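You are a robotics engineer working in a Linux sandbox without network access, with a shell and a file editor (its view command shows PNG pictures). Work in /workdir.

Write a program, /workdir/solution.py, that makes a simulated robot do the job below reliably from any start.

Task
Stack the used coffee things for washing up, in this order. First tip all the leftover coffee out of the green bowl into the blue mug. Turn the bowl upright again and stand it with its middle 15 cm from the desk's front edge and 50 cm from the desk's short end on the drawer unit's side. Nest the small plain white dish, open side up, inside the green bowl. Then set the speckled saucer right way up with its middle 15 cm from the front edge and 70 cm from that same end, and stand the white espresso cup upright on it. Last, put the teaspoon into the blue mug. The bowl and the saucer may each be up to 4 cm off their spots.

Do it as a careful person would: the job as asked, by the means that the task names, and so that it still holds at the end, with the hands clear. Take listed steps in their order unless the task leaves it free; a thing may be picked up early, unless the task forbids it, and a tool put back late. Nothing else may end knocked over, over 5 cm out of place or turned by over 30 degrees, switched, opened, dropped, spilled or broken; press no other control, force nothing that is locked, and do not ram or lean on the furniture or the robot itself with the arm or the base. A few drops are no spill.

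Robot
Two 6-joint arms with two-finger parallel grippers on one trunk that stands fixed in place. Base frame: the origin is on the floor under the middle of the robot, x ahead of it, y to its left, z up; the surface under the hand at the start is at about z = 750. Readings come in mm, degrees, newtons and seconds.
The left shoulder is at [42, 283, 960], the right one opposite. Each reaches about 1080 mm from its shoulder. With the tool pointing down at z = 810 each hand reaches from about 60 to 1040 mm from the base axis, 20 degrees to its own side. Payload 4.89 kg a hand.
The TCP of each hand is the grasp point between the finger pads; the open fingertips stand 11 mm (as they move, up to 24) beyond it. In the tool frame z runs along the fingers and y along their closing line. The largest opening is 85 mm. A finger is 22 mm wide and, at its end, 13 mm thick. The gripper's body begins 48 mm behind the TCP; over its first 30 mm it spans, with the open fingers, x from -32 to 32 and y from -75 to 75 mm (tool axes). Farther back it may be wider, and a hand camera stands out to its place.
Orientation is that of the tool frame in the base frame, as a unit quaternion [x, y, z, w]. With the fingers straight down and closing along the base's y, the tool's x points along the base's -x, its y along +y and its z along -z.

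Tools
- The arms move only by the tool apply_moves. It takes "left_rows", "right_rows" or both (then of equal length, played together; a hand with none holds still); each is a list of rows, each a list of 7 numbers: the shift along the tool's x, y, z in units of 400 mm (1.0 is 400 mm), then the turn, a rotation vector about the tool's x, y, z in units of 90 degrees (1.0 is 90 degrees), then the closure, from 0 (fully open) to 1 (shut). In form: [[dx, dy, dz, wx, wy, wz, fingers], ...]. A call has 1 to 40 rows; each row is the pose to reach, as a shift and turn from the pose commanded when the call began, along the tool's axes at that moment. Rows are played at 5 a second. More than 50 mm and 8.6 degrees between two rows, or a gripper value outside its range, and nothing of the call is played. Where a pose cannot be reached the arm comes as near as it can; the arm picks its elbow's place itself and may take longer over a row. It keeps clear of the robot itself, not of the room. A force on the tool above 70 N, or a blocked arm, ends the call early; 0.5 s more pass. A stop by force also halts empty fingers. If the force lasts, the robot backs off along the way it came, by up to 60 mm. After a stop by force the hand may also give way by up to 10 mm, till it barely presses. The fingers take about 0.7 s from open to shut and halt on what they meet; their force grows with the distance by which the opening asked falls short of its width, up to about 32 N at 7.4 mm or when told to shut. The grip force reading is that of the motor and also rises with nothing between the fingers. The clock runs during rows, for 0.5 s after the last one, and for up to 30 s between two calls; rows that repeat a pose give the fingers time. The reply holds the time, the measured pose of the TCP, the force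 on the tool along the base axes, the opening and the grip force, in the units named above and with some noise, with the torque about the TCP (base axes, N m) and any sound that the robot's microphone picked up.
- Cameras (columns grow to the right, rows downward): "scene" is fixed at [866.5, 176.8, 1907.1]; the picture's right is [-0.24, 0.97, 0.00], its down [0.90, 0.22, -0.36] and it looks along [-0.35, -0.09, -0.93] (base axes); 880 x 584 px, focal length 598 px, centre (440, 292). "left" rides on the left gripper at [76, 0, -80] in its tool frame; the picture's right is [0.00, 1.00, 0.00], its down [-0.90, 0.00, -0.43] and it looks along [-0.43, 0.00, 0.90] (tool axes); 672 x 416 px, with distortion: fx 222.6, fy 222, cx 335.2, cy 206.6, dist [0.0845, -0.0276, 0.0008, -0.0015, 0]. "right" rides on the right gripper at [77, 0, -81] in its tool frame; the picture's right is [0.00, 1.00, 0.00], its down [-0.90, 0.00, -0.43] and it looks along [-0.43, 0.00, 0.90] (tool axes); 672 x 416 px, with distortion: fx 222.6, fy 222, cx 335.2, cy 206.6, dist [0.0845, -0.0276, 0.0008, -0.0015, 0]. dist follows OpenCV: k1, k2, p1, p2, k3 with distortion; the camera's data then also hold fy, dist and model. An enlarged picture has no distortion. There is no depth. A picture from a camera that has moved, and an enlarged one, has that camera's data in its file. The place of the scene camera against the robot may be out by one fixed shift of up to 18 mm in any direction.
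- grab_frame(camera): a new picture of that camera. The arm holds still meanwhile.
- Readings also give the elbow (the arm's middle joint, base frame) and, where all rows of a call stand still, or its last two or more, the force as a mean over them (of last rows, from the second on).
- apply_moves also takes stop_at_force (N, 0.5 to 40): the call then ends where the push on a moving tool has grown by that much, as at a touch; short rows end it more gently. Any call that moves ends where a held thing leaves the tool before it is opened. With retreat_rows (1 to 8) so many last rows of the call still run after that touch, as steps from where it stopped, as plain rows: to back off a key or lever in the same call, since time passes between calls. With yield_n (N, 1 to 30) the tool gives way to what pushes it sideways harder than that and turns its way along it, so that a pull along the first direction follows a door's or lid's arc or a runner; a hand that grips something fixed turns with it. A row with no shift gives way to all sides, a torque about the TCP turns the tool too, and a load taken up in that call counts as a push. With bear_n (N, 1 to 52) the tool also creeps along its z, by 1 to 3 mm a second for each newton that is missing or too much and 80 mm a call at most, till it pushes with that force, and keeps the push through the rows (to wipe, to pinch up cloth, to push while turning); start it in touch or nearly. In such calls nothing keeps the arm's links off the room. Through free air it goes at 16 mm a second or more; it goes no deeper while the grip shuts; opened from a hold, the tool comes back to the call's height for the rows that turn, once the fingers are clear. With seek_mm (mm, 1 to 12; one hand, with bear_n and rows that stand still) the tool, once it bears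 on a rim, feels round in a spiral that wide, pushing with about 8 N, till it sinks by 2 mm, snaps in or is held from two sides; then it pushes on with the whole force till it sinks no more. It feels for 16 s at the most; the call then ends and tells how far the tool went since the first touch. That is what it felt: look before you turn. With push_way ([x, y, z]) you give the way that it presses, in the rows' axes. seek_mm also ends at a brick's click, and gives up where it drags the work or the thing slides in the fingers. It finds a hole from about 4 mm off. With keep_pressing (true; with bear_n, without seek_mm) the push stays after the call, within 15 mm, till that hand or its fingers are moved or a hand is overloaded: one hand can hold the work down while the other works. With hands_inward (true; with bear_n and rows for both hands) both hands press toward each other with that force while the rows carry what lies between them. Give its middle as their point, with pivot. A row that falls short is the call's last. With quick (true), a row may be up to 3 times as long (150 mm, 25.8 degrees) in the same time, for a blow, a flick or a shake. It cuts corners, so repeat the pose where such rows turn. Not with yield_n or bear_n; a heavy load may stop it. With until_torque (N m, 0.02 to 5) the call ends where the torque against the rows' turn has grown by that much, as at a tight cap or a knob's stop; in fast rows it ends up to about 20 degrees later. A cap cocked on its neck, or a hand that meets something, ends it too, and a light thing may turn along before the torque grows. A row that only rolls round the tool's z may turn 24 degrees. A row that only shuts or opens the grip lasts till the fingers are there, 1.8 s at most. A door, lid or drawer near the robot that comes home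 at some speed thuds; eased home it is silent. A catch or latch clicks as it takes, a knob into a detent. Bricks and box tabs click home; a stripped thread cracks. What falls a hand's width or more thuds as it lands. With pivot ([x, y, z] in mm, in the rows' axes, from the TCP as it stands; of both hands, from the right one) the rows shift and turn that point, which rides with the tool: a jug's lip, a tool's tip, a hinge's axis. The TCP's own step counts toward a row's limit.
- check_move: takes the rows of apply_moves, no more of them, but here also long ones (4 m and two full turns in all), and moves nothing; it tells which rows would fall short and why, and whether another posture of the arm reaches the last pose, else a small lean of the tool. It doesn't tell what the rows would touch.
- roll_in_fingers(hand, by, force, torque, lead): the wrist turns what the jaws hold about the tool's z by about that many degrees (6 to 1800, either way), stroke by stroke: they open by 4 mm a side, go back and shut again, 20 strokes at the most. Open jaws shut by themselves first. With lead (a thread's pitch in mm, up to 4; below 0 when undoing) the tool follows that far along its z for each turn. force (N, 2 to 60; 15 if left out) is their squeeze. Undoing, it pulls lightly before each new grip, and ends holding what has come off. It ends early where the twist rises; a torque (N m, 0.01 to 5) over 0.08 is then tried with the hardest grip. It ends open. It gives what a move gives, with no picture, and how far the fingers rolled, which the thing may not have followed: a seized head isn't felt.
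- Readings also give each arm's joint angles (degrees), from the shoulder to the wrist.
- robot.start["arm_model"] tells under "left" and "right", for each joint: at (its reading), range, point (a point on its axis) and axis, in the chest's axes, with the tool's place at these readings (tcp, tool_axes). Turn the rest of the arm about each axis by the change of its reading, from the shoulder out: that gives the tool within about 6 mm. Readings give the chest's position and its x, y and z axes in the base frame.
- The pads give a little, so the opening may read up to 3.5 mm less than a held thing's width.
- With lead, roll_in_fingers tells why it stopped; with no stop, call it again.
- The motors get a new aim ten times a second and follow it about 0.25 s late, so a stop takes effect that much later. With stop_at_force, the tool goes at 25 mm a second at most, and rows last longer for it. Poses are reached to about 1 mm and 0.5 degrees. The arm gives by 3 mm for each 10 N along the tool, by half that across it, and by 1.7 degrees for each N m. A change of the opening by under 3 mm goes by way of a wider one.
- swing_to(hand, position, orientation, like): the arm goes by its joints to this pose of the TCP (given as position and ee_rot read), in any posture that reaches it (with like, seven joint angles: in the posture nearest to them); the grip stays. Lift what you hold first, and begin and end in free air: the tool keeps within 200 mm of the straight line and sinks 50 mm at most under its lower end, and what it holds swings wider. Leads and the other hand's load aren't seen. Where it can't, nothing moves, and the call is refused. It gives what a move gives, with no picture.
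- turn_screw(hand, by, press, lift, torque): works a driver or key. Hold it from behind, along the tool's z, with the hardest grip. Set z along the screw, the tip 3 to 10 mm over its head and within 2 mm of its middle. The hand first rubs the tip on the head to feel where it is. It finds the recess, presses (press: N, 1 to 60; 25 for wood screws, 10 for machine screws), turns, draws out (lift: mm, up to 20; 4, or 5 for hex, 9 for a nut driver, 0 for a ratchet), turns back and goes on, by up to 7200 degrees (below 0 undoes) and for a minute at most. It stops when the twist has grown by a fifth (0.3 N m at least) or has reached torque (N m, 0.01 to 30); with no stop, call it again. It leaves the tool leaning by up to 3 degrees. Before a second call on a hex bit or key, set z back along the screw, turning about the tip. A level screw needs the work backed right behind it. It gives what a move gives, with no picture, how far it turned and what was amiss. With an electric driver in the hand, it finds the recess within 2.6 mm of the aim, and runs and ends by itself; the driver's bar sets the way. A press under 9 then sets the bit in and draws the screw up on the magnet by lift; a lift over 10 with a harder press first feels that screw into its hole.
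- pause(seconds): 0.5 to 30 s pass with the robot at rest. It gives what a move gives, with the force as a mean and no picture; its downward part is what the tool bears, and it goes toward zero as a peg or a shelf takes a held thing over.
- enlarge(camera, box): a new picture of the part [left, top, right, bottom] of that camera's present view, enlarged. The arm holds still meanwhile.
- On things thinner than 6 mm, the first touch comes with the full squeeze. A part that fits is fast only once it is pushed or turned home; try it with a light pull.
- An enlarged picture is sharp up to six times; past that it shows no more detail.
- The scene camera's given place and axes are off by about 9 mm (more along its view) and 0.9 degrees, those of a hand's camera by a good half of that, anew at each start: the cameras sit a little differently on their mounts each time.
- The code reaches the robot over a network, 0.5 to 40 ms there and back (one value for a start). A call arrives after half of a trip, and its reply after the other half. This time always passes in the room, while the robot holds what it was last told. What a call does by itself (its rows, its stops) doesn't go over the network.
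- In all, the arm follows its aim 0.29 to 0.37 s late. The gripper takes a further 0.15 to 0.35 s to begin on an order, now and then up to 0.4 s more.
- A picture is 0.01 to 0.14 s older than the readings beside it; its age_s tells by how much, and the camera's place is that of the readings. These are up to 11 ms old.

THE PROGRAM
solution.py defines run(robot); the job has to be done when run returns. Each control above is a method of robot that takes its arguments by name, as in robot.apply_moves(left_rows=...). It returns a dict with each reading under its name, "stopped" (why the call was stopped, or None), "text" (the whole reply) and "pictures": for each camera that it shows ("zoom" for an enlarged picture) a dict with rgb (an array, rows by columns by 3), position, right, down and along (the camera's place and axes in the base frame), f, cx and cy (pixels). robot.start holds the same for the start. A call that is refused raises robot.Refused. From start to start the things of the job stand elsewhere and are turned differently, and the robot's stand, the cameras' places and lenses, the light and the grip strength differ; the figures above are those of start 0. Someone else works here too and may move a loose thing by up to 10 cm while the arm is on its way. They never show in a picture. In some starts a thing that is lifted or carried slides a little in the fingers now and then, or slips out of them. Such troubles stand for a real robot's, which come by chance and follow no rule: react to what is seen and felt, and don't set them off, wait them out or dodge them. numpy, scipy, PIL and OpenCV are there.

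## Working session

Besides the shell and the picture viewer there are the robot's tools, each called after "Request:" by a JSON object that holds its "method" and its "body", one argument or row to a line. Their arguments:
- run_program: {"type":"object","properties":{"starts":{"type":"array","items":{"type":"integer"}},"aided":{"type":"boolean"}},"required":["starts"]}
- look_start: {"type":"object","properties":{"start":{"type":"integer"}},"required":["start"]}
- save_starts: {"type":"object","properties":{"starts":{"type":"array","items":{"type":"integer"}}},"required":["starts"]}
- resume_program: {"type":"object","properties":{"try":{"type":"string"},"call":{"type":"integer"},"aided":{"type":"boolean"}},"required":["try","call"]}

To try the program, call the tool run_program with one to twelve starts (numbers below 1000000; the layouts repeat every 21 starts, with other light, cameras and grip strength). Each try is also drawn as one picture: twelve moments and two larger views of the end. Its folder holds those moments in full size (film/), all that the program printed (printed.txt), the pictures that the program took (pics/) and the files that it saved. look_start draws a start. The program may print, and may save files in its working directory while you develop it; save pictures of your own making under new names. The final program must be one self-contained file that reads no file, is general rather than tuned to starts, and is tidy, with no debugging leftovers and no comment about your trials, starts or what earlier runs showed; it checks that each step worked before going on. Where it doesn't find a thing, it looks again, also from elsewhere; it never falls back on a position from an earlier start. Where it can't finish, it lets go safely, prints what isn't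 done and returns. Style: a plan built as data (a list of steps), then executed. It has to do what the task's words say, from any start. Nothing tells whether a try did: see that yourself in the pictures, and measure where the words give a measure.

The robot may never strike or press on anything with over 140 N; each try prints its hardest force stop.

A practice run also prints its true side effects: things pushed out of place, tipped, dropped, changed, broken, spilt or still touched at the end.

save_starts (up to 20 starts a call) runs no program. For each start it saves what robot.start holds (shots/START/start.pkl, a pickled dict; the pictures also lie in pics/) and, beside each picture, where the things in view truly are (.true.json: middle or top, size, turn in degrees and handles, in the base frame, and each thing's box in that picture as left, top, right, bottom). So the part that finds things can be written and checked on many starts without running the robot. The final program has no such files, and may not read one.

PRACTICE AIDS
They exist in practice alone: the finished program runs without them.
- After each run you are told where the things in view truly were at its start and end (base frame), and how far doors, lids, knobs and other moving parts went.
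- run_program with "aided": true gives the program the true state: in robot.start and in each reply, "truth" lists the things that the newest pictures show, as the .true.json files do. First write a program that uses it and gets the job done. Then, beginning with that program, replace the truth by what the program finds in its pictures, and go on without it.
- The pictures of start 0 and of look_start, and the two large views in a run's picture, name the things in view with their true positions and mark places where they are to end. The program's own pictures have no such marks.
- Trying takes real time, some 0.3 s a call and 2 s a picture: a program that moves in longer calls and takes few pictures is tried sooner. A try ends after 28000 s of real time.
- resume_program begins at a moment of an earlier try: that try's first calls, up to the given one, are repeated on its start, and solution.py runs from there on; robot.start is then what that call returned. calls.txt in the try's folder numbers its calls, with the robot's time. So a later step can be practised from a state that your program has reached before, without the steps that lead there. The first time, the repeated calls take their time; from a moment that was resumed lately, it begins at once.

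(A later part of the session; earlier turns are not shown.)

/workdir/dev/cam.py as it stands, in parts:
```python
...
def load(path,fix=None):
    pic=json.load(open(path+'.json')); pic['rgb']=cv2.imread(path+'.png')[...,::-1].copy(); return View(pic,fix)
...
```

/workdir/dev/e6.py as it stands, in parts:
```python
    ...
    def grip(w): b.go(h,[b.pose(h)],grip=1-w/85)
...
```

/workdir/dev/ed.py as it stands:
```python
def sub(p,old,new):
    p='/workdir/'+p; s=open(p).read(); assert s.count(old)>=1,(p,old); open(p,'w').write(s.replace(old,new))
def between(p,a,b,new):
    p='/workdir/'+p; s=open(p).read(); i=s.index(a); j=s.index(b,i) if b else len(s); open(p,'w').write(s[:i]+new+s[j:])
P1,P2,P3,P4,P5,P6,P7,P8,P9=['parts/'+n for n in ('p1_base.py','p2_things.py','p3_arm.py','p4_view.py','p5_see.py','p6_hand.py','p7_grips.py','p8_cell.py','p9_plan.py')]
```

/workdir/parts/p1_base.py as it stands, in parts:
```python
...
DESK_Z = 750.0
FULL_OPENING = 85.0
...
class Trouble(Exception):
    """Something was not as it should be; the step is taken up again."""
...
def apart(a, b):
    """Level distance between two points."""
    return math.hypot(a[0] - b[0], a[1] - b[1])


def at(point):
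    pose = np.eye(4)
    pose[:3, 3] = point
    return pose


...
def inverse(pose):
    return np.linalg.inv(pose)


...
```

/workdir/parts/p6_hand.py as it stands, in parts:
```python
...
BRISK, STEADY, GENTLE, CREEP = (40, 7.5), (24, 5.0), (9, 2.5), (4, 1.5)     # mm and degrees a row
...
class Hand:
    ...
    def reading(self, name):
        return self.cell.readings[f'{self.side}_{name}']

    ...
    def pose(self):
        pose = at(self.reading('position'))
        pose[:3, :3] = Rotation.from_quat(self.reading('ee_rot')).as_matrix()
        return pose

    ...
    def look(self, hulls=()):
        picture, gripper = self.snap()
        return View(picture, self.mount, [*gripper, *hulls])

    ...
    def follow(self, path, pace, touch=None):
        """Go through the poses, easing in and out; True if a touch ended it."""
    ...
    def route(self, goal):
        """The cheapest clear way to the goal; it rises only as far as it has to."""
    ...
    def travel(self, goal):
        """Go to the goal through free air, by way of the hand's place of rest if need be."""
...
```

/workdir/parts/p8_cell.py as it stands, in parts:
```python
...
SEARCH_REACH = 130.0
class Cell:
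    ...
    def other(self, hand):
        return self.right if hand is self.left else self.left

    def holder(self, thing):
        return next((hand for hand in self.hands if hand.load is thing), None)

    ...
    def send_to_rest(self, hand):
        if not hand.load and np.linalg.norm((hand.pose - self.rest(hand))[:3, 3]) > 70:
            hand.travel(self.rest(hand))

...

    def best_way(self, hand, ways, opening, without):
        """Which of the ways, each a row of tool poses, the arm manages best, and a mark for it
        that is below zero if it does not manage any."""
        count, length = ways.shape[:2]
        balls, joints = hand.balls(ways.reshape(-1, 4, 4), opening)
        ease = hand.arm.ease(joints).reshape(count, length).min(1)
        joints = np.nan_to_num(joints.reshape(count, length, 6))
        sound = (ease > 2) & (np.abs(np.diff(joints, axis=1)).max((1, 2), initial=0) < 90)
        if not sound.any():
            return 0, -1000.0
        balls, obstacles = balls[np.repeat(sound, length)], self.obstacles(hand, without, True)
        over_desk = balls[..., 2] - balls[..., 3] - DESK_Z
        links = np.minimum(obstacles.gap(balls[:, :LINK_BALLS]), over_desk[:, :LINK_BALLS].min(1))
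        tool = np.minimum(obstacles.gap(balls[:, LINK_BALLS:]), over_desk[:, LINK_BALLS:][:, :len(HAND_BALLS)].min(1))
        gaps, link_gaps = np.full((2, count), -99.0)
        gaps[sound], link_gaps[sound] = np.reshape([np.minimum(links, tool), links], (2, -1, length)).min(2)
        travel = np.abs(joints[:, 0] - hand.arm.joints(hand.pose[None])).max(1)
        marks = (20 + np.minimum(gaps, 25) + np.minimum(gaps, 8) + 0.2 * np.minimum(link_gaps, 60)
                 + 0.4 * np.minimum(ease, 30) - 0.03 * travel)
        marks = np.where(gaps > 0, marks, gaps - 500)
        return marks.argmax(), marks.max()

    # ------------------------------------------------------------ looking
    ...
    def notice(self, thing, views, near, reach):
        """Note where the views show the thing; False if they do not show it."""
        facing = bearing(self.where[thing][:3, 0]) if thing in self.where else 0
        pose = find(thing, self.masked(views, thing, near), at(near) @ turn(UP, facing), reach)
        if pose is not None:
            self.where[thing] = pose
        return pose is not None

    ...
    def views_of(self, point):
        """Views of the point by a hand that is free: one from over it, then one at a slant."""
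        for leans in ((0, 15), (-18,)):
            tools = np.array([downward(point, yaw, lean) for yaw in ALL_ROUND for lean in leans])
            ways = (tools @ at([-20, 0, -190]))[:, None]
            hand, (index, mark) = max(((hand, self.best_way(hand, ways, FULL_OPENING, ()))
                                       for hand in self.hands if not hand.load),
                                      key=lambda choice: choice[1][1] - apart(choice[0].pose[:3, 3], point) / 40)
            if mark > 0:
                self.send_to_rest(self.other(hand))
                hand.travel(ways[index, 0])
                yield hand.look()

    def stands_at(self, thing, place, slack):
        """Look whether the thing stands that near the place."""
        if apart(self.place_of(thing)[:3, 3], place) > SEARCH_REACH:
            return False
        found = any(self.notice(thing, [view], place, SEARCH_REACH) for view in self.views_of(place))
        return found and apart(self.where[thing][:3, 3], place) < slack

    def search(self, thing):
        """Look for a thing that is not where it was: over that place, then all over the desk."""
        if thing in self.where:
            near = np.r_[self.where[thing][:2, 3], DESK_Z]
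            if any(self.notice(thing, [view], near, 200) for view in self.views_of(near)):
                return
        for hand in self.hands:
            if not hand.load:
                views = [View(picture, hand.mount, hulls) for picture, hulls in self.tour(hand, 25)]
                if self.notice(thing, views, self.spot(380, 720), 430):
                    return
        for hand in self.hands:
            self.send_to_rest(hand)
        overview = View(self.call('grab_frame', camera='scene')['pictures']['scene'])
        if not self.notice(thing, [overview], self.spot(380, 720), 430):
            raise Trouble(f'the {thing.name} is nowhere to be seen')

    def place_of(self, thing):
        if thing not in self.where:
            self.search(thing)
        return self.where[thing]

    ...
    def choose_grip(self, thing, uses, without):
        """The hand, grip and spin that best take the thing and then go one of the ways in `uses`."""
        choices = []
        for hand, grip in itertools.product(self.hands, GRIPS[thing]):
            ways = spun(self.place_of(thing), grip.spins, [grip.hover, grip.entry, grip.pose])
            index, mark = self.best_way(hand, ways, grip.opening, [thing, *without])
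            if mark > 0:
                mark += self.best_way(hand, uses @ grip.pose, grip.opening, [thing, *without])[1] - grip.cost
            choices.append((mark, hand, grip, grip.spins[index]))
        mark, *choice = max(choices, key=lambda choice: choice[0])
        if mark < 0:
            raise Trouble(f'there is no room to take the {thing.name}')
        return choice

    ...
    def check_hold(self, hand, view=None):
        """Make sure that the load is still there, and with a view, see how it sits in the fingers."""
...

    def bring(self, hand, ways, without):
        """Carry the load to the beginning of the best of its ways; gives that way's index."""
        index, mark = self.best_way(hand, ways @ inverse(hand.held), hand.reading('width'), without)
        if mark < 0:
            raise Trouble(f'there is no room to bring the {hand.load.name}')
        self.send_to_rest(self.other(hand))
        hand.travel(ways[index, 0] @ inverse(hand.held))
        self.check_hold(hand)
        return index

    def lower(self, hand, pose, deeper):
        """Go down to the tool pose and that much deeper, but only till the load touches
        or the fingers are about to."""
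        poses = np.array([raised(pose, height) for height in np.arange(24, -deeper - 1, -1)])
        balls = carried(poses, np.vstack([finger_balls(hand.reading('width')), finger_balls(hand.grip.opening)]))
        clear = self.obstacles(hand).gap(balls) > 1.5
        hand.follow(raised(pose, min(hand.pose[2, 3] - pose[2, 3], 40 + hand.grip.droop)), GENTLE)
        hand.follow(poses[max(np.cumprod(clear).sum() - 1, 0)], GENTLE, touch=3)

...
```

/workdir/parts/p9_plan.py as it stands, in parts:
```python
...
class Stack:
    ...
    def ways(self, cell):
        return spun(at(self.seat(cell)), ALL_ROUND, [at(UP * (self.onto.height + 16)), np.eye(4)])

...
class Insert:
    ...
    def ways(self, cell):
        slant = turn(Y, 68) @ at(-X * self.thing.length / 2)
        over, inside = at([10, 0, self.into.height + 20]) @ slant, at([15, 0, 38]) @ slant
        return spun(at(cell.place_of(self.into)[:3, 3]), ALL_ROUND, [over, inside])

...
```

Request:
{"method": "run_program", "body": {
  "starts": [102,111,112,113,114,119,121,110],
  "aided": true
}}

```text
start 102: the program ran to its end; ended at 283 s after 120 calls; force stops 0; side effects: none; picture: runs/035_start102/film.png
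truly, at the start (base frame, mm): slop bowl middle [588.0, 36.0, 779.0], turned -169.0 degrees; mug middle [490.0, -331.0, 797.0], turned 143.0 degrees; side desk top top [500.0, 100.0, 750.0], turned -90.0 degrees; sugar dish middle [1028.0, 89.0, 765.0], turned 104.0 degrees; saucer middle [745.0, -75.0, 758.0], turned -90.0 degrees; espresso cup middle [860.0, -150.0, 778.0], turned -130.0 degrees; teaspoon middle [750.0, 40.0, 757.0], turned -28.0 degrees
truly, at the end (base frame, mm): slop bowl middle [449.0, 152.0, 779.0], turned 131.0 degrees; mug middle [490.0, -331.0, 797.0], turned 144.0 degrees; side desk top top [500.0, 100.0, 750.0], turned -90.0 degrees; sugar dish middle [446.0, 147.0, 769.0], turned 162.0 degrees; saucer middle [449.0, -51.0, 758.0], turned -92.0 degrees; espresso cup middle [456.0, -62.0, 783.0], turned -60.0 degrees; teaspoon middle [504.0, -326.0, 818.0], turned -91.0 degrees; a tuning key middle [419.0, -649.0, 773.0], turned to -0.0 degrees (shut 0.0, open 540.0); e tuning key middle [408.0, -701.0, 773.0], turned to -0.0 degrees (shut 0.0, open 540.0); d tuning key middle [506.0, -638.0, 773.0], turned to 0.0 degrees (shut 0.0, open 540.0); g tuning key middle [519.0, -693.0, 773.0], turned to 0.0 degrees (shut 0.0, open 540.0)
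truly, parts that move: tuner power button slides from 0 (shut) to 2 (open) mm: -0 at the start, -0 to -0 on the way, -0 at the end; d tuning key turns from 0 (shut) to 540 (open) degrees: 0 at the start, 0 to 0 on the way, 0 at the end; g tuning key turns from 0 (shut) to 540 (open) degrees: 0 at the start, 0 to 0 on the way, 0 at the end; bass c piano key slides from 0 (shut) to 6 (open) mm: -0 at the start, -0 to -0 on the way, -0 at the end; bass d piano key slides from 0 (shut) to 6 (open) mm: -0 at the start, -0 to -0 on the way, -0 at the end; bass c sharp piano key slides from 0 (shut) to 6 (open) mm: -0 at the start, -0 to -0 on the way, -0 at the end; bass e piano key slides from 0 (shut) to 6 (open) mm: -0 at the start, -0 to -0 on the way, -0 at the end; bass f piano key slides from 0 (shut) to 6 (open) mm: -0 at the start, -0 to -0 on the way, -0 at the end
done: tip the coffee out of the green bowl into the blue mug
done: stand the green bowl 15 cm from the front edge and 50 cm from the end
done: stand the white dish in the green bowl
done: stand the saucer 15 cm from the front edge and 70 cm from the end
done: stand the espresso cup in the saucer
done: put the teaspoon into the blue mug

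start 111: the program ran to its end; ended at 275 s after 123 calls; force stops 0; side effects: none; picture: runs/035_start111/film.png
truly, at the start (base frame, mm): slop bowl middle [620.0, 5.0, 779.0], turned -90.0 degrees; mug middle [429.0, -382.0, 797.0], turned 23.0 degrees; side desk top top [500.0, 50.0, 750.0], turned -90.0 degrees; sugar dish middle [1008.0, 29.0, 765.0], turned 169.0 degrees; saucer middle [745.0, -125.0, 758.0], turned -90.0 degrees; espresso cup middle [860.0, -200.0, 778.0], turned -130.0 degrees; teaspoon middle [781.0, 3.0, 757.0], turned -19.0 degrees; cleaning cloth middle [678.0, 193.0, 751.0]
truly, at the end (base frame, mm): slop bowl middle [445.0, 106.0, 779.0], turned -166.0 degrees; mug middle [429.0, -382.0, 797.0], turned 23.0 degrees; side desk top top [500.0, 50.0, 750.0], turned -90.0 degrees; sugar dish middle [446.0, 109.0, 769.0], turned -133.0 degrees; saucer middle [447.0, -97.0, 758.0], turned -91.0 degrees; espresso cup middle [452.0, -105.0, 783.0], turned -61.0 degrees; teaspoon middle [410.0, -373.0, 818.0], turned -76.0 degrees; a tuning key middle [419.0, -699.0, 773.0], turned to -0.0 degrees (shut 0.0, open 540.0); e tuning key middle [408.0, -751.0, 773.0], turned to -0.0 degrees (shut 0.0, open 540.0); d tuning key middle [506.0, -688.0, 773.0], turned to 0.0 degrees (shut 0.0, open 540.0); g tuning key middle [519.0, -743.0, 773.0], turned to 0.0 degrees (shut 0.0, open 540.0); pencil middle [680.0, 350.0, 754.0], turned 7.0 degrees
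truly, parts that move: tuner power button slides from 0 (shut) to 2 (open) mm: -0 at the start, -0 to -0 on the way, -0 at the end; d tuning key turns from 0 (shut) to 540 (open) degrees: 0 at the start, 0 to 0 on the way, 0 at the end; g tuning key turns from 0 (shut) to 540 (open) degrees: 0 at the start, 0 to 0 on the way, 0 at the end; bass c piano key slides from 0 (shut) to 6 (open) mm: -0 at the start, -0 to -0 on the way, -0 at the end; bass d piano key slides from 0 (shut) to 6 (open) mm: -0 at the start, -0 to -0 on the way, -0 at the end; bass c sharp piano key slides from 0 (shut) to 6 (open) mm: -0 at the start, -0 to -0 on the way, -0 at the end; a tuning key turns from 0 (shut) to 540 (open) degrees: -0 at the start, -0 to -0 on the way, -0 at the end; e tuning key turns from 0 (shut) to 540 (open) degrees: -0 at the start, -0 to -0 on the way, -0 at the end
done: tip the coffee out of the green bowl into the blue mug
done: stand the green bowl 15 cm from the front edge and 50 cm from the end
done: stand the white dish in the green bowl
done: stand the saucer 15 cm from the front edge and 70 cm from the end
done: stand the espresso cup in the saucer
done: put the teaspoon into the blue mug

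start 112: the program ran to its end; ended at 293 s after 135 calls; force stops 0; side effects: none; picture: runs/035_start112/film.png
truly, at the start (base frame, mm): slop bowl middle [620.0, 105.0, 779.0], turned -90.0 degrees; mug middle [441.0, -174.0, 797.0], turned -7.0 degrees; side desk top top [500.0, 150.0, 750.0], turned -90.0 degrees; sugar dish middle [835.0, 261.0, 765.0], turned -90.0 degrees; saucer middle [745.0, -25.0, 758.0], turned -90.0 degrees; espresso cup middle [887.0, -105.0, 778.0], turned 26.0 degrees; teaspoon middle [849.0, 102.0, 757.0], turned 153.0 degrees
truly, at the end (base frame, mm): slop bowl middle [449.0, 205.0, 779.0], turned -81.0 degrees; mug middle [441.0, -174.0, 797.0], turned -7.0 degrees; side desk top top [500.0, 150.0, 750.0], turned -90.0 degrees; sugar dish middle [450.0, 206.0, 769.0], turned -61.0 degrees; saucer middle [446.0, 3.0, 758.0], turned -179.0 degrees; espresso cup middle [440.0, 14.0, 783.0], turned 116.0 degrees; teaspoon middle [408.0, -179.0, 818.0], turned 32.0 degrees; a tuning key middle [419.0, -599.0, 773.0], turned to -0.0 degrees (shut 0.0, open 540.0); e tuning key middle [408.0, -651.0, 773.0], turned to -0.0 degrees (shut 0.0, open 540.0); d tuning key middle [506.0, -588.0, 773.0], turned to 0.0 degrees (shut 0.0, open 540.0); g tuning key middle [519.0, -643.0, 773.0], turned to 0.0 degrees (shut 0.0, open 540.0)
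truly, parts that move: tuner power button slides from 0 (shut) to 2 (open) mm: -0 at the start, -0 to -0 on the way, -0 at the end; bass c piano key slides from 0 (shut) to 6 (open) mm: -0 at the start, -0 to -0 on the way, -0 at the end; bass d piano key slides from 0 (shut) to 6 (open) mm: -0 at the start, -0 to -0 on the way, -0 at the end; bass e piano key slides from 0 (shut) to 6 (open) mm: -0 at the start, -0 to -0 on the way, -0 at the end; bass f piano key slides from 0 (shut) to 6 (open) mm: -0 at the start, -0 to -0 on the way, -0 at the end; d tuning key turns from 0 (shut) to 540 (open) degrees: 0 at the start, 0 to 0 on the way, 0 at the end; a tuning key turns from 0 (shut) to 540 (open) degrees: -0 at the start, -0 to -0 on the way, -0 at the end; e tuning key turns from 0 (shut) to 540 (open) degrees: -0 at the start, -0 to -0 on the way, -0 at the end
done: tip the coffee out of the green bowl into the blue mug
stand the green bowl 15 cm from the front edge and 50 cm from the end: stopped in row 25 (right hand): the held thing left the tool; the commanded pose is now the measured one
done: stand the green bowl 15 cm from the front edge and 50 cm from the end
done: stand the white dish in the green bowl
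done: stand the saucer 15 cm from the front edge and 70 cm from the end
done: stand the espresso cup in the saucer
done: put the teaspoon into the blue mug

start 113: the program ran to its end; ended at 269 s after 120 calls; force stops 0; side effects: none; picture: runs/035_start113/film.png
truly, at the start (base frame, mm): slop bowl middle [620.0, 105.0, 779.0], turned -90.0 degrees; mug middle [386.0, -265.0, 797.0], turned -112.0 degrees; side desk top top [500.0, 150.0, 750.0], turned -90.0 degrees; sugar dish middle [835.0, 260.0, 765.0], turned -90.0 degrees; saucer middle [745.0, -25.0, 758.0], turned -90.0 degrees; espresso cup middle [860.0, -100.0, 778.0], turned -130.0 degrees; teaspoon middle [893.0, 139.0, 757.0], turned -134.0 degrees; cleaning cloth middle [678.0, 293.0, 751.0]
truly, at the end (base frame, mm): slop bowl middle [447.0, 202.0, 779.0], turned -137.0 degrees; mug middle [387.0, -265.0, 797.0], turned -111.0 degrees; side desk top top [500.0, 150.0, 750.0], turned -90.0 degrees; sugar dish middle [448.0, 201.0, 769.0], turned -59.0 degrees; saucer middle [448.0, -2.0, 758.0], turned -162.0 degrees; espresso cup middle [450.0, -13.0, 783.0], turned -76.0 degrees; teaspoon middle [377.0, -258.0, 819.0], turned 32.0 degrees; a tuning key middle [419.0, -599.0, 773.0], turned to -0.0 degrees (shut 0.0, open 540.0); e tuning key middle [408.0, -651.0, 773.0], turned to -0.0 degrees (shut 0.0, open 540.0); d tuning key middle [506.0, -588.0, 773.0], turned to 0.0 degrees (shut 0.0, open 540.0); g tuning key middle [519.0, -643.0, 773.0], turned to 0.0 degrees (shut 0.0, open 540.0)
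truly, parts that move: tuner power button slides from 0 (shut) to 2 (open) mm: -0 at the start, -0 to -0 on the way, -0 at the end; a tuning key turns from 0 (shut) to 540 (open) degrees: -0 at the start, -0 to -0 on the way, -0 at the end; e tuning key turns from 0 (shut) to 540 (open) degrees: -0 at the start, -0 to -0 on the way, -0 at the end; d tuning key turns from 0 (shut) to 540 (open) degrees: 0 at the start, 0 to 0 on the way, 0 at the end; g tuning key turns from 0 (shut) to 540 (open) degrees: 0 at the start, 0 to 0 on the way, 0 at the end; bass c piano key slides from 0 (shut) to 6 (open) mm: -0 at the start, -0 to -0 on the way, -0 at the end; top drawer unit drawer slides from 0 (shut) to 455 (open) mm: 0 at the start, 0 to 0 on the way, 0 at the end; desk lamp switch slides from 0 (shut) to 2 (open) mm: -0 at the start, -0 to -0 on the way, -0 at the end
done: tip the coffee out of the green bowl into the blue mug
done: stand the green bowl 15 cm from the front edge and 50 cm from the end
done: stand the white dish in the green bowl
done: stand the saucer 15 cm from the front edge and 70 cm from the end
done: stand the espresso cup in the saucer
done: put the teaspoon into the blue mug

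start 114: the program ran to its end; ended at 271 s after 122 calls; force stops 0; side effects: none; picture: runs/035_start114/film.png
truly, at the start (base frame, mm): slop bowl middle [670.0, 105.0, 779.0], turned -90.0 degrees; mug middle [489.0, -188.0, 797.0], turned 71.0 degrees; side desk top top [550.0, 150.0, 750.0], turned -90.0 degrees; sugar dish middle [885.0, 261.0, 765.0], turned -90.0 degrees; saucer middle [795.0, -25.0, 758.0], turned -90.0 degrees; espresso cup middle [918.0, -117.0, 778.0], turned -79.0 degrees; teaspoon middle [817.0, 86.0, 757.0], turned -167.0 degrees; tuner power button middle [648.0, -202.0, 770.0], slid to -0.0 (shut 0.0, open 2.0); chromatic tuner middle [665.0, -170.0, 758.0], turned -96.0 degrees; pick middle [651.0, -64.0, 751.0], turned 112.0 degrees; pick middle [685.0, -41.0, 751.0], turned 9.0 degrees; pick middle [746.0, -154.0, 750.0], turned 147.0 degrees; pick middle [759.0, -196.0, 750.0], turned -36.0 degrees
truly, at the end (base frame, mm): slop bowl middle [500.0, 200.0, 779.0], turned -90.0 degrees; mug middle [489.0, -188.0, 797.0], turned 71.0 degrees; side desk top top [550.0, 150.0, 750.0], turned -90.0 degrees; sugar dish middle [499.0, 196.0, 769.0], turned -60.0 degrees; saucer middle [500.0, -1.0, 758.0], turned -91.0 degrees; espresso cup middle [495.0, -12.0, 783.0], turned -108.0 degrees; teaspoon middle [469.0, -214.0, 818.0], turned 30.0 degrees; a tuning key middle [469.0, -599.0, 773.0], turned to -0.0 degrees (shut 0.0, open 540.0); e tuning key middle [458.0, -651.0, 773.0], turned to -0.0 degrees (shut 0.0, open 540.0); d tuning key middle [556.0, -588.0, 773.0], turned to 0.0 degrees (shut 0.0, open 540.0); g tuning key middle [569.0, -643.0, 773.0], turned to 0.0 degrees (shut 0.0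, open 540.0)
truly, parts that move: tuner power button slides from 0 (shut) to 2 (open) mm: -0 at the start, -0 to -0 on the way, -0 at the end; a tuning key turns from 0 (shut) to 540 (open) degrees: -0 at the start, -0 to -0 on the way, -0 at the end; e tuning key turns from 0 (shut) to 540 (open) degrees: -0 at the start, -0 to -0 on the way, -0 at the end; d tuning key turns from 0 (shut) to 540 (open) degrees: 0 at the start, 0 to 0 on the way, 0 at the end; g tuning key turns from 0 (shut) to 540 (open) degrees: 0 at the start, 0 to 0 on the way, 0 at the end; bass c piano key slides from 0 (shut) to 6 (open) mm: -0 at the start, -0 to -0 on the way, -0 at the end; bass d piano key slides from 0 (shut) to 6 (open) mm: -0 at the start, -0 to -0 on the way, -0 at the end; bass e piano key slides from 0 (shut) to 6 (open) mm: -0 at the start, -0 to -0 on the way, -0 at the end
done: tip the coffee out of the green bowl into the blue mug
done: stand the green bowl 15 cm from the front edge and 50 cm from the end
done: stand the white dish in the green bowl
done: stand the saucer 15 cm from the front edge and 70 cm from the end
done: stand the espresso cup in the saucer
done: put the teaspoon into the blue mug

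start 119: the program ran to its end; ended at 281 s after 121 calls; force stops 0; side effects: none; picture: runs/035_start119/film.png
truly, at the start (base frame, mm): slop bowl middle [670.0, 105.0, 779.0], turned -90.0 degrees; mug middle [405.0, -208.0, 797.0], turned -9.0 degrees; side desk top top [550.0, 150.0, 750.0], turned -90.0 degrees; sugar dish middle [885.0, 260.0, 765.0], turned -90.0 degrees; saucer middle [795.0, -25.0, 758.0], turned -90.0 degrees; espresso cup middle [910.0, -100.0, 778.0], turned -130.0 degrees; teaspoon middle [887.0, 85.0, 757.0], turned -177.0 degrees; tuner power button middle [647.0, -202.0, 770.0], slid to -0.0 (shut 0.0, open 2.0); chromatic tuner middle [665.0, -170.0, 758.0], turned -96.0 degrees; pick middle [651.0, -65.0, 751.0], turned 112.0 degrees; pick middle [746.0, -154.0, 750.0], turned 147.0 degrees
truly, at the end (base frame, mm): slop bowl middle [498.0, 201.0, 779.0], turned -120.0 degrees; mug middle [405.0, -208.0, 797.0], turned -9.0 degrees; side desk top top [550.0, 150.0, 750.0], turned -90.0 degrees; sugar dish middle [499.0, 197.0, 769.0], turned -61.0 degrees; saucer middle [499.0, -1.0, 758.0], turned -91.0 degrees; espresso cup middle [501.0, -13.0, 783.0], turned -75.0 degrees; teaspoon middle [371.0, -213.0, 819.0], turned 28.0 degrees; a tuning key middle [469.0, -599.0, 773.0], turned to -0.0 degrees (shut 0.0, open 540.0); e tuning key middle [458.0, -651.0, 773.0], turned to -0.0 degrees (shut 0.0, open 540.0); d tuning key middle [556.0, -588.0, 773.0], turned to 0.0 degrees (shut 0.0, open 540.0); g tuning key middle [569.0, -643.0, 773.0], turned to 0.0 degrees (shut 0.0, open 540.0)
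truly, parts that move: tuner power button slides from 0 (shut) to 2 (open) mm: -0 at the start, -0 to -0 on the way, -0 at the end; d tuning key turns from 0 (shut) to 540 (open) degrees: 0 at the start, 0 to 0 on the way, 0 at the end; g tuning key turns from 0 (shut) to 540 (open) degrees: 0 at the start, 0 to 0 on the way, 0 at the end; top drawer unit drawer slides from 0 (shut) to 455 (open) mm: 0 at the start, 0 to 0 on the way, 0 at the end; desk lamp switch slides from 0 (shut) to 2 (open) mm: -0 at the start, -0 to -0 on the way, -0 at the end; a tuning key turns from 0 (shut) to 540 (open) degrees: -0 at the start, -0 to -0 on the way, -0 at the end; e tuning key turns from 0 (shut) to 540 (open) degrees: -0 at the start, -0 to -0 on the way, -0 at the end
done: tip the coffee out of the green bowl into the blue mug
done: stand the green bowl 15 cm from the front edge and 50 cm from the end
done: stand the white dish in the green bowl
done: stand the saucer 15 cm from the front edge and 70 cm from the end
done: stand the espresso cup in the saucer
done: put the teaspoon into the blue mug

start 121: the program ran to its end; ended at 259 s after 119 calls; force stops 0; side effects: none; picture: runs/035_start121/film.png
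truly, at the start (base frame, mm): slop bowl middle [595.0, -36.0, 779.0], turned -165.0 degrees; mug middle [372.0, -374.0, 797.0], turned 67.0 degrees; side desk top top [500.0, 50.0, 750.0], turned -90.0 degrees; sugar dish middle [835.0, 160.0, 765.0], turned -90.0 degrees; saucer middle [745.0, -125.0, 758.0], turned -90.0 degrees; espresso cup middle [860.0, -200.0, 778.0], turned -130.0 degrees; teaspoon middle [844.0, 1.0, 757.0], turned -179.0 degrees; chromatic tuner middle [615.0, -270.0, 758.0], turned -96.0 degrees
truly, at the end (base frame, mm): slop bowl middle [454.0, 103.0, 779.0], turned 113.0 degrees; mug middle [372.0, -374.0, 797.0], turned 67.0 degrees; side desk top top [500.0, 50.0, 750.0], turned -90.0 degrees; sugar dish middle [456.0, 100.0, 769.0], turned -29.0 degrees; saucer middle [453.0, -100.0, 758.0], turned -91.0 degrees; espresso cup middle [456.0, -106.0, 783.0], turned -60.0 degrees; teaspoon middle [365.0, -409.0, 819.0], turned 88.0 degrees; a tuning key middle [419.0, -699.0, 773.0], turned to -0.0 degrees (shut 0.0, open 540.0); e tuning key middle [408.0, -751.0, 773.0], turned to -0.0 degrees (shut 0.0, open 540.0); d tuning key middle [506.0, -688.0, 773.0], turned to 0.0 degrees (shut 0.0, open 540.0); g tuning key middle [519.0, -743.0, 773.0], turned to 0.0 degrees (shut 0.0, open 540.0); pencil middle [680.0, 350.0, 754.0], turned 7.0 degrees
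truly, parts that move: tuner power button slides from 0 (shut) to 2 (open) mm: -0 at the start, -0 to -0 on the way, -0 at the end; g tuning key turns from 0 (shut) to 540 (open) degrees: 0 at the start, 0 to 0 on the way, 0 at the end; bass c piano key slides from 0 (shut) to 6 (open) mm: -0 at the start, -0 to -0 on the way, -0 at the end; bass d piano key slides from 0 (shut) to 6 (open) mm: -0 at the start, -0 to -0 on the way, -0 at the end; desk lamp switch slides from 0 (shut) to 2 (open) mm: -0 at the start, -0 to -0 on the way, -0 at the end; bass c sharp piano key slides from 0 (shut) to 6 (open) mm: -0 at the start, -0 to -0 on the way, -0 at the end; a tuning key turns from 0 (shut) to 540 (open) degrees: -0 at the start, -0 to -0 on the way, -0 at the end; d tuning key turns from 0 (shut) to 540 (open) degrees: 0 at the start, 0 to 0 on the way, 0 at the end
done: tip the coffee out of the green bowl into the blue mug
done: stand the green bowl 15 cm from the front edge and 50 cm from the end
done: stand the white dish in the green bowl
done: stand the saucer 15 cm from the front edge and 70 cm from the end
done: stand the espresso cup in the saucer
done: put the teaspoon into the blue mug

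start 110: the program ran to its end; ended at 295 s after 137 calls; force stops 0; side effects: none; picture: runs/035_start110/film.png
truly, at the start (base frame, mm): slop bowl middle [670.0, 5.0, 779.0], turned -90.0 degrees; mug middle [565.0, -358.0, 797.0], turned -90.0 degrees; side desk top top [550.0, 50.0, 750.0], turned -90.0 degrees; sugar dish middle [885.0, 160.0, 765.0], turned -90.0 degrees; saucer middle [795.0, -125.0, 758.0], turned -90.0 degrees; espresso cup middle [910.0, -200.0, 778.0], turned -130.0 degrees; teaspoon middle [871.0, 21.0, 757.0], turned -160.0 degrees; tuner power button middle [647.0, -302.0, 770.0], slid to -0.0 (shut 0.0, open 2.0); chromatic tuner middle [665.0, -270.0, 758.0], turned -96.0 degrees; cleaning cloth middle [728.0, 193.0, 751.0]
truly, at the end (base frame, mm): slop bowl middle [498.0, 99.0, 779.0], turned -67.0 degrees; mug middle [565.0, -358.0, 797.0], turned -91.0 degrees; side desk top top [550.0, 50.0, 750.0], turned -90.0 degrees; sugar dish middle [499.0, 100.0, 769.0], turned -43.0 degrees; saucer middle [500.0, -102.0, 758.0], turned -90.0 degrees; espresso cup middle [501.0, -110.0, 783.0], turned -75.0 degrees; teaspoon middle [564.0, -357.0, 818.0], turned 90.0 degrees; a tuning key middle [469.0, -699.0, 773.0], turned to -0.0 degrees (shut 0.0, open 540.0); e tuning key middle [458.0, -751.0, 773.0], turned to -0.0 degrees (shut 0.0, open 540.0); d tuning key middle [556.0, -688.0, 773.0], turned to 0.0 degrees (shut 0.0, open 540.0)
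truly, parts that move: tuner power button slides from 0 (shut) to 2 (open) mm: -0 at the start, -0 to -0 on the way, -0 at the end; a tuning key turns from 0 (shut) to 540 (open) degrees: -0 at the start, -0 to -0 on the way, -0 at the end; e tuning key turns from 0 (shut) to 540 (open) degrees: -0 at the start, -0 to -0 on the way, -0 at the end; d tuning key turns from 0 (shut) to 540 (open) degrees: 0 at the start, 0 to 0 on the way, 0 at the end; g tuning key turns from 0 (shut) to 540 (open) degrees: 0 at the start, 0 to 0 on the way, 0 at the end; bass c piano key slides from 0 (shut) to 6 (open) mm: -0 at the start, -0 to -0 on the way, -0 at the end; bass d piano key slides from 0 (shut) to 6 (open) mm: -0 at the start, -0 to -0 on the way, -0 at the end; bass e piano key slides from 0 (shut) to 6 (open) mm: -0 at the start, -0 to -0 on the way, -0 at the end
done: tip the coffee out of the green bowl into the blue mug
stand the green bowl 15 cm from the front edge and 50 cm from the end: stopped in row 24 (right hand): the held thing left the tool; the commanded pose is now the measured one
done: stand the green bowl 15 cm from the front edge and 50 cm from the end
done: stand the white dish in the green bowl
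done: stand the saucer 15 cm from the front edge and 70 cm from the end
done: stand the espresso cup in the saucer
done: put the teaspoon into the blue mug
```

```bash
cd /workdir; python dev/sum.py $(ls -dt runs/* | head -8)
```

```text
== runs/035_start110
   106.2 >>> stand the green bowl 15 cm from the front edge and 50 cm from the end: stopped in row 24 (right hand): the held thing left the tool; the commanded pose is now t
   29.4 green bowl right #0 285; 116.8 green bowl right #3 150; 119.5 green bowl right #3 135; 143.5 white dish left #1 60; 180.5 saucer right #1 120; 219; 252.8 teaspoon right #19 0;
   holds spoon_in0.89
   108 look 12 green bowl slid [ 47. -89.  27.] tilt 0
== runs/035_start112
   105.2 >>> stand the green bowl 15 cm from the front edge and 50 cm from the end: stopped in row 25 (right hand): the held thing left the tool; the commanded pose is now t
   28.9 green bowl right #0 300; 112.3 green bowl right #0 0; 134.7 white dish left #2 270; 170.5 saucer left #1 105; 204; 241.5 teaspoon left #13 0;
   holds spoon_in0.98
   107 look 12 green bowl slid [ 48. -24.  20.] tilt 7
== runs/035_start119
   29.1 green bowl right #3 240; 117.0 white dish left #2 255; 157.1 saucer right #1 135; 196; 227.8 teaspoon left #19 0;
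   holds spoon_in0.96
== runs/035_start111
   30.3 green bowl right #3 240; 118.0 white dish left #5 345; 160.4 saucer right #1 135; 198; 234.2 teaspoon right #0 0;
   holds spoon_in0.96
== runs/035_start102
   30.0 green bowl right #3 240; 117.8 white dish left #6 195; 165.6 saucer right #1 135; 205; 241.1 teaspoon right #0 0;
   holds spoon_in0.98
== runs/035_start121
   29.8 green bowl right #3 225; 115.9 white dish right #3 45; 145.6 saucer right #1 135; 178; 214.0 teaspoon right #19 0;
   holds spoon_in0.98
== runs/035_start114
   28.5 green bowl right #0 300; 115.2 white dish left #2 255; 151.6 saucer right #1 150; 188; 217.9 teaspoon left #13 0;
   holds spoon_in1.3
== runs/035_start113
   28.6 green bowl right #3 240; 114.4 white dish left #2 270; 150.9 saucer left #1 105; 184; 219.1 teaspoon left #18 0;
   holds spoon_in0.69
```

```bash
cd /workdir; awk '$1>95 && $1<125' runs/035_start110/trace.txt | cut -c1-170; echo; awk '$1>95 && $1<118' runs/035_start112/trace.txt | cut -c1-170; cat dev/t17.py
```

```text
  96.9     r apply 14 [532.0, -399.0, 964.0] w 3.4 ff 28.4 F [1.3, -0.1, 0.3] 
 100.2     r apply 13 [486.0, -478.0, 911.0] w 3.4 ff 28.4 F [0.6, -0.1, -1.0] 
 100.2 hold green bowl look 11 off [-0.9, -2.0, 3.2] tilt 1.4 err [-0.8, -0.0, 0.8] tilt 1.1 true 1
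 100.2 is_empty True
 100.2 >>> done: tip the coffee out of the green bowl into the blue mug
 106.2     r apply 26 [523.0, -22.0, 840.0] w 0.1 ff 26.7 F [-1.2, -0.3, 0.7] stopped in row 24 (right hand): the held thing left the tool; the commanded pose is now the 
 106.2 >>> stand the green bowl 15 cm from the front edge and 50 cm from the end: stopped in row 24 (right hand): the held thing left the tool; the commanded pose is now 
 107.7     r pause 0 [523.0, -22.0, 841.0] w 0.1 ff 26.7 F [0.0, 0.3, 0.1] 
 109.2     r apply 1 [523.0, -22.0, 841.0] w 33.9 ff 0.0 F [-0.2, 0.9, -0.5] 
 111.3     r apply 7 [523.0, -22.0, 879.0] w 33.9 ff 0.1 F [0.0, 0.2, -0.1] 
 113.4     r apply 6 [477.0, 79.0, 939.0] w 33.9 ff 0.1 F [0.2, 0.4, -0.3] 
 113.4 find green bowl look 13 0.1s None 
 116.8     r apply 12 [571.0, 81.0, 925.0] w 33.9 ff 0.1 F [0.3, -0.6, 0.2] 
 116.8 find green bowl look 14 0.1s None 
 116.8 grip green bowl right # 3 spin 150.0 0.7s
 119.5     r apply 5 [510.0, 102.0, 924.0] w 33.9 ff 0.1 F [0.4, 0.3, -0.2] 
 119.5 find green bowl look 15 0.2s ([486.8, -64.4, 750.0], -68) err [-0.2, 0.6] yaw 20 tilt 0
 119.5 grip green bowl right # 3 spin 135.0 0.9s
 122.4     r apply 5 [514.0, 2.0, 923.0] w 33.9 ff 0.0 F [0.0, -0.5, 0.2] 
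 122.4 find green bowl look 16 0.1s ([487.2, -64.5, 750.0], -68) err [0.2, 0.5] yaw 20 tilt 0
 124.5     r apply 6 [514.0, -5.0, 844.0] w 33.9 ff 0.2 F [-0.2, 0.8, 0.0] 

  95.5     r apply 14 [422.0, -238.0, 964.0] w 3.3 ff 16.1 F [0.1, 0.0, -0.9] 
  98.7     r apply 13 [421.0, -333.0, 913.0] w 3.3 ff 15.9 F [0.4, -0.4, -0.5] 
  98.7 hold green bowl look 11 off [-0.5, 0.9, 2.1] tilt 0.9 err [-0.2, -0.4, 1.3] tilt 1.0 true 2
  98.7 is_empty True
  98.7 >>> done: tip the coffee out of the green bowl into the blue mug
 105.2     r apply 25 [489.0, 163.0, 831.0] w 0.0 ff 17.1 F [-0.2, -1.4, 2.0] stopped in row 25 (right hand): the held thing left the tool; the commanded pose is now the 
 105.2 >>> stand the green bowl 15 cm from the front edge and 50 cm from the end: stopped in row 25 (right hand): the held thing left the tool; the commanded pose is now 
 106.8     r pause 0 [490.0, 163.0, 831.0] w 0.0 ff 16.9 F [0.4, 0.2, 0.6] 
 108.3     r apply 1 [490.0, 163.0, 832.0] w 34.2 ff 0.2 F [0.5, 0.1, 1.4] 
 110.5     r apply 8 [489.0, 163.0, 880.0] w 34.2 ff 0.1 F [0.8, 0.4, -0.3] 
 112.3     r apply 5 [433.0, 179.0, 939.0] w 34.2 ff 0.0 F [0.7, 0.1, -0.1] 
 112.3 find green bowl look 13 0.2s ([436.9, 155.5, 750.0], -46) err [-0.1, 0.5] yaw 33 tilt 0
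 112.3 grip green bowl right # 0 spin 0.0 0.7s
 115.2     r apply 6 [488.0, 103.0, 923.0] w 34.2 ff 0.0 F [-0.2, 0.4, -0.3] 
 115.2 find green bowl look 14 0.1s ([437.1, 154.7, 750.0], -46) err [0.1, -0.3] yaw 33 tilt 0
 117.2     r apply 6 [482.0, 109.0, 843.0] w 34.2 ff 0.1 F [0.0, 0.0, 1.1] 
import sys
exec(open('/workdir/dev/t14.py').read().replace("if __name__=='__main__'","if 0"))
R0=Hand.route
def route(s,goal):
    r=R0(s,goal)
    if r is None:
        P0('no route',s.side,s.load and s.load.name,s.pose[:3,3].round(),goal[:3,3].round(),s.arm.joints(s.pose[None]).round(),s.arm.joints(goal[None]).round())
        ob=s.cell.obstacles(s)
        for path,det in s._sweeps(goal):
            P0(round(det),np.array([s._gaps(raised(path,l),ob) for l in (0,50,160)]).max(0)[::3].round().astype(int), s.arm.ease(s.arm.joints(path))[::3].round().astype(int).min())
        sys.exit()
    return r
Hand.route=route
go(int(sys.argv[1]))
```

```bash
cd /workdir; python dev/t17.py 1 | cut -c1-220 | awk 'NR==1 || NR%7==2'; python dev/t22.py saucer 4 1
```

```text
no route left saucer [ 741. -140.  838.] [561. -84. 842.] [[ 41.  61.  64. 159. 129. -47.]] [[ 24.  58.  50.  65.  61. 118.]]
180 [138 142 148 147 139 132 126 124 124 124 119 -99 100 106 122 126] 0
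180 [138 144 153 161  59 -99 -99 -99 -99 -99 -99 -99 -99 -99 -99  72] -99
330 [138 142 148 154 155 153 151 149 148 147 145 143 141 139 137 136 134 133
 152 149 144 133 127 -99 114 108 119 126] -2
330 [138 142 148 154 158 157 157 158 160 162 164 161 159 158 158 157 153 148
 133  34  34 -99 -99 -99 -99  26  65 135] -99
330 [138 138 140 143 145 145 140 133 121 106  95  88  87  90  97 107 117 124
  18  23  29  39  51  67  85 106 130 140] 1
330 [138 139 143  51 -99 -99 -99 -99 -99 -99 -99 -99 -99 -99 -99 -99 -99 -99
 -99 -99 -99 -99  15  36  37 117 134 140] -99
1
  145 l 0 285.0 | take gap 27 ball 31 at [ 633. -168.  796.] links 49 desk 53 ease 36 | use 15 gap 34 ball 31 at [642. -62. 786.] links 163 desk 53 ease 39
  144 r 1 195.0 | take gap 25 ball 23 at [768. -22. 773.] links 131 desk 53 ease 23 | use 135 gap 52 ball 14 at [401.  -1. 856.] links 96 desk 53 ease 28
  143 r 0 195.0 | take gap 25 ball 29 at [768. -22. 773.] links 131 desk 53 ease 16 | use 15 gap 34 ball 31 at [642. -62. 786.] links 147 desk 53 ease 48
  142 l 1 195.0 | take gap 25 ball 23 at [768. -22. 773.] links 47 desk 53 ease 34 | use 15 gap 34 ball 25 at [642. -62. 786.] links 163 desk 53 ease 39
```

```bash
cd /workdir; cp -r parts /tmp/parts_035; cat > /tmp/e.py <<'EOF'
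exec(open('/workdir/dev/ed.py').read())
# ---- marks instead of best_way
between(P8,"    def best_way(","        count, length",'''    def marks(self, hand, ways, opening, without=()):
        """How well the arm manages each of the ways, rows of tool poses; below zero it does not."""
''')
sub(P8,"            return 0, -1000.0\n","            return np.full(count, -1000.0)\n")
sub(P8,"""        marks = np.where(gaps > 0, marks, gaps - 500)
        return marks.argmax(), marks.max()
""","""        return np.where(gaps > 0, marks, gaps - 500)
""")
between(P8,"            ways = (tools @ at([-20, 0, -190]))","    def search(",'''            ways = (tools @ at([-20, 0, -190]))[:, None]
            hand, marks = max(((hand, self.marks(hand, ways, FULL_OPENING)) for hand in self.hands if not hand.load),
                              key=lambda choice: choice[1].max() - apart(choice[0].pose[:3, 3], point) / 40)
            if marks.max() > 0:
                self.send_to_rest(self.other(hand))
                hand.travel(ways[marks.argmax(), 0])
                yield hand.look()

    def verify(self, *things):
        """See where each of the things stands, beginning with where it is thought to."""
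        views = []
        for thing in things:
            place = self.place_of(thing)[:3, 3]
            if self.holder(thing) or any(self.notice(thing, [view], place, 10) for view in views):
                continue
            for view in self.views_of(place):
                views = [view]
                if self.notice(thing, views, place, SEARCH_REACH):
                    break
            else:
                self.search(thing)

    def stands_near(self, thing, place, slack):
        return thing in self.where and not self.holder(thing) and apart(self.where[thing][:3, 3], place) < slack

''')
sub(P8,"""        if thing in self.where:
            near = np.r_[self.where[thing][:2, 3], DESK_Z]
""","""        if thing in self.where:
            near = np.r_[self.where[thing][:2, 3], DESK_Z]
""")
sub(P8,"""            index, mark = self.best_way(hand, ways, grip.opening, [thing, *without])
            if mark > 0:
                mark += self.best_way(hand, uses @ grip.pose, grip.opening, [thing, *without])[1] - grip.cost
            choices.append((mark, hand, grip, grip.spins[index]))
""","""            marks = self.marks(hand, ways, grip.opening, [thing, *without])
            if marks.max() > 0:
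                marks += self.marks(hand, uses @ grip.pose, grip.opening, [thing, *without]).max() - grip.cost
            choices.append((marks.max(), hand, grip, grip.spins[marks.argmax()]))
""")
between(P8,"    def bring(","    def lower(",'''    def bring(self, hand, ways, without=()):
        """Carry the load to the beginning of the best way that it can get to; gives that way's index."""
        self.send_to_rest(self.other(hand))
        tools = ways @ inverse(hand.held)
        marks = self.marks(hand, tools, hand.reading('width'), without)
        for index in np.argsort(-marks)[:min(np.sum(marks > 0), 24)]:
            path = hand.route(tools[index, 0])
            if path is not None:
                hand.follow(path, STEADY)
                self.check_hold(hand)
                return index
        raise Trouble(f'there is no room to bring the {hand.load.name}')

''')
EOF
grep -n "best_way\|stands_at" parts/*.py dev/*.py | cut -c1-140
```

```text
parts/p8_cell.py:59:    def best_way(self, hand, ways, opening, without):
parts/p8_cell.py:149:            hand, (index, mark) = max(((hand, self.best_way(hand, ways, FULL_OPENING, ()))
parts/p8_cell.py:157:    def stands_at(self, thing, place, slack):
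parts/p8_cell.py:193:            index, mark = self.best_way(hand, ways, grip.opening, [thing, *without])
parts/p8_cell.py:195:                mark += self.best_way(hand, uses @ grip.pose, grip.opening, [thing, *without])[1] - grip.cost
parts/p8_cell.py:258:        index, mark = self.best_way(hand, ways @ inverse(hand.held), hand.reading('width'), without)
parts/p9_plan.py:76:        return cell.stands_at(self.thing, cell.spot(self.depth, self.along), 25)
parts/p9_plan.py:103:        return cell.stands_at(self.thing, self.seat(cell), 12)
dev/t22.py:15:                ways=spun(s.where[th],g.spins,[g.hover,g.entry,g.pose]); i,m=s.best_way(h,ways,g.opening,[th,*wo]); u,m2=s.bes
```

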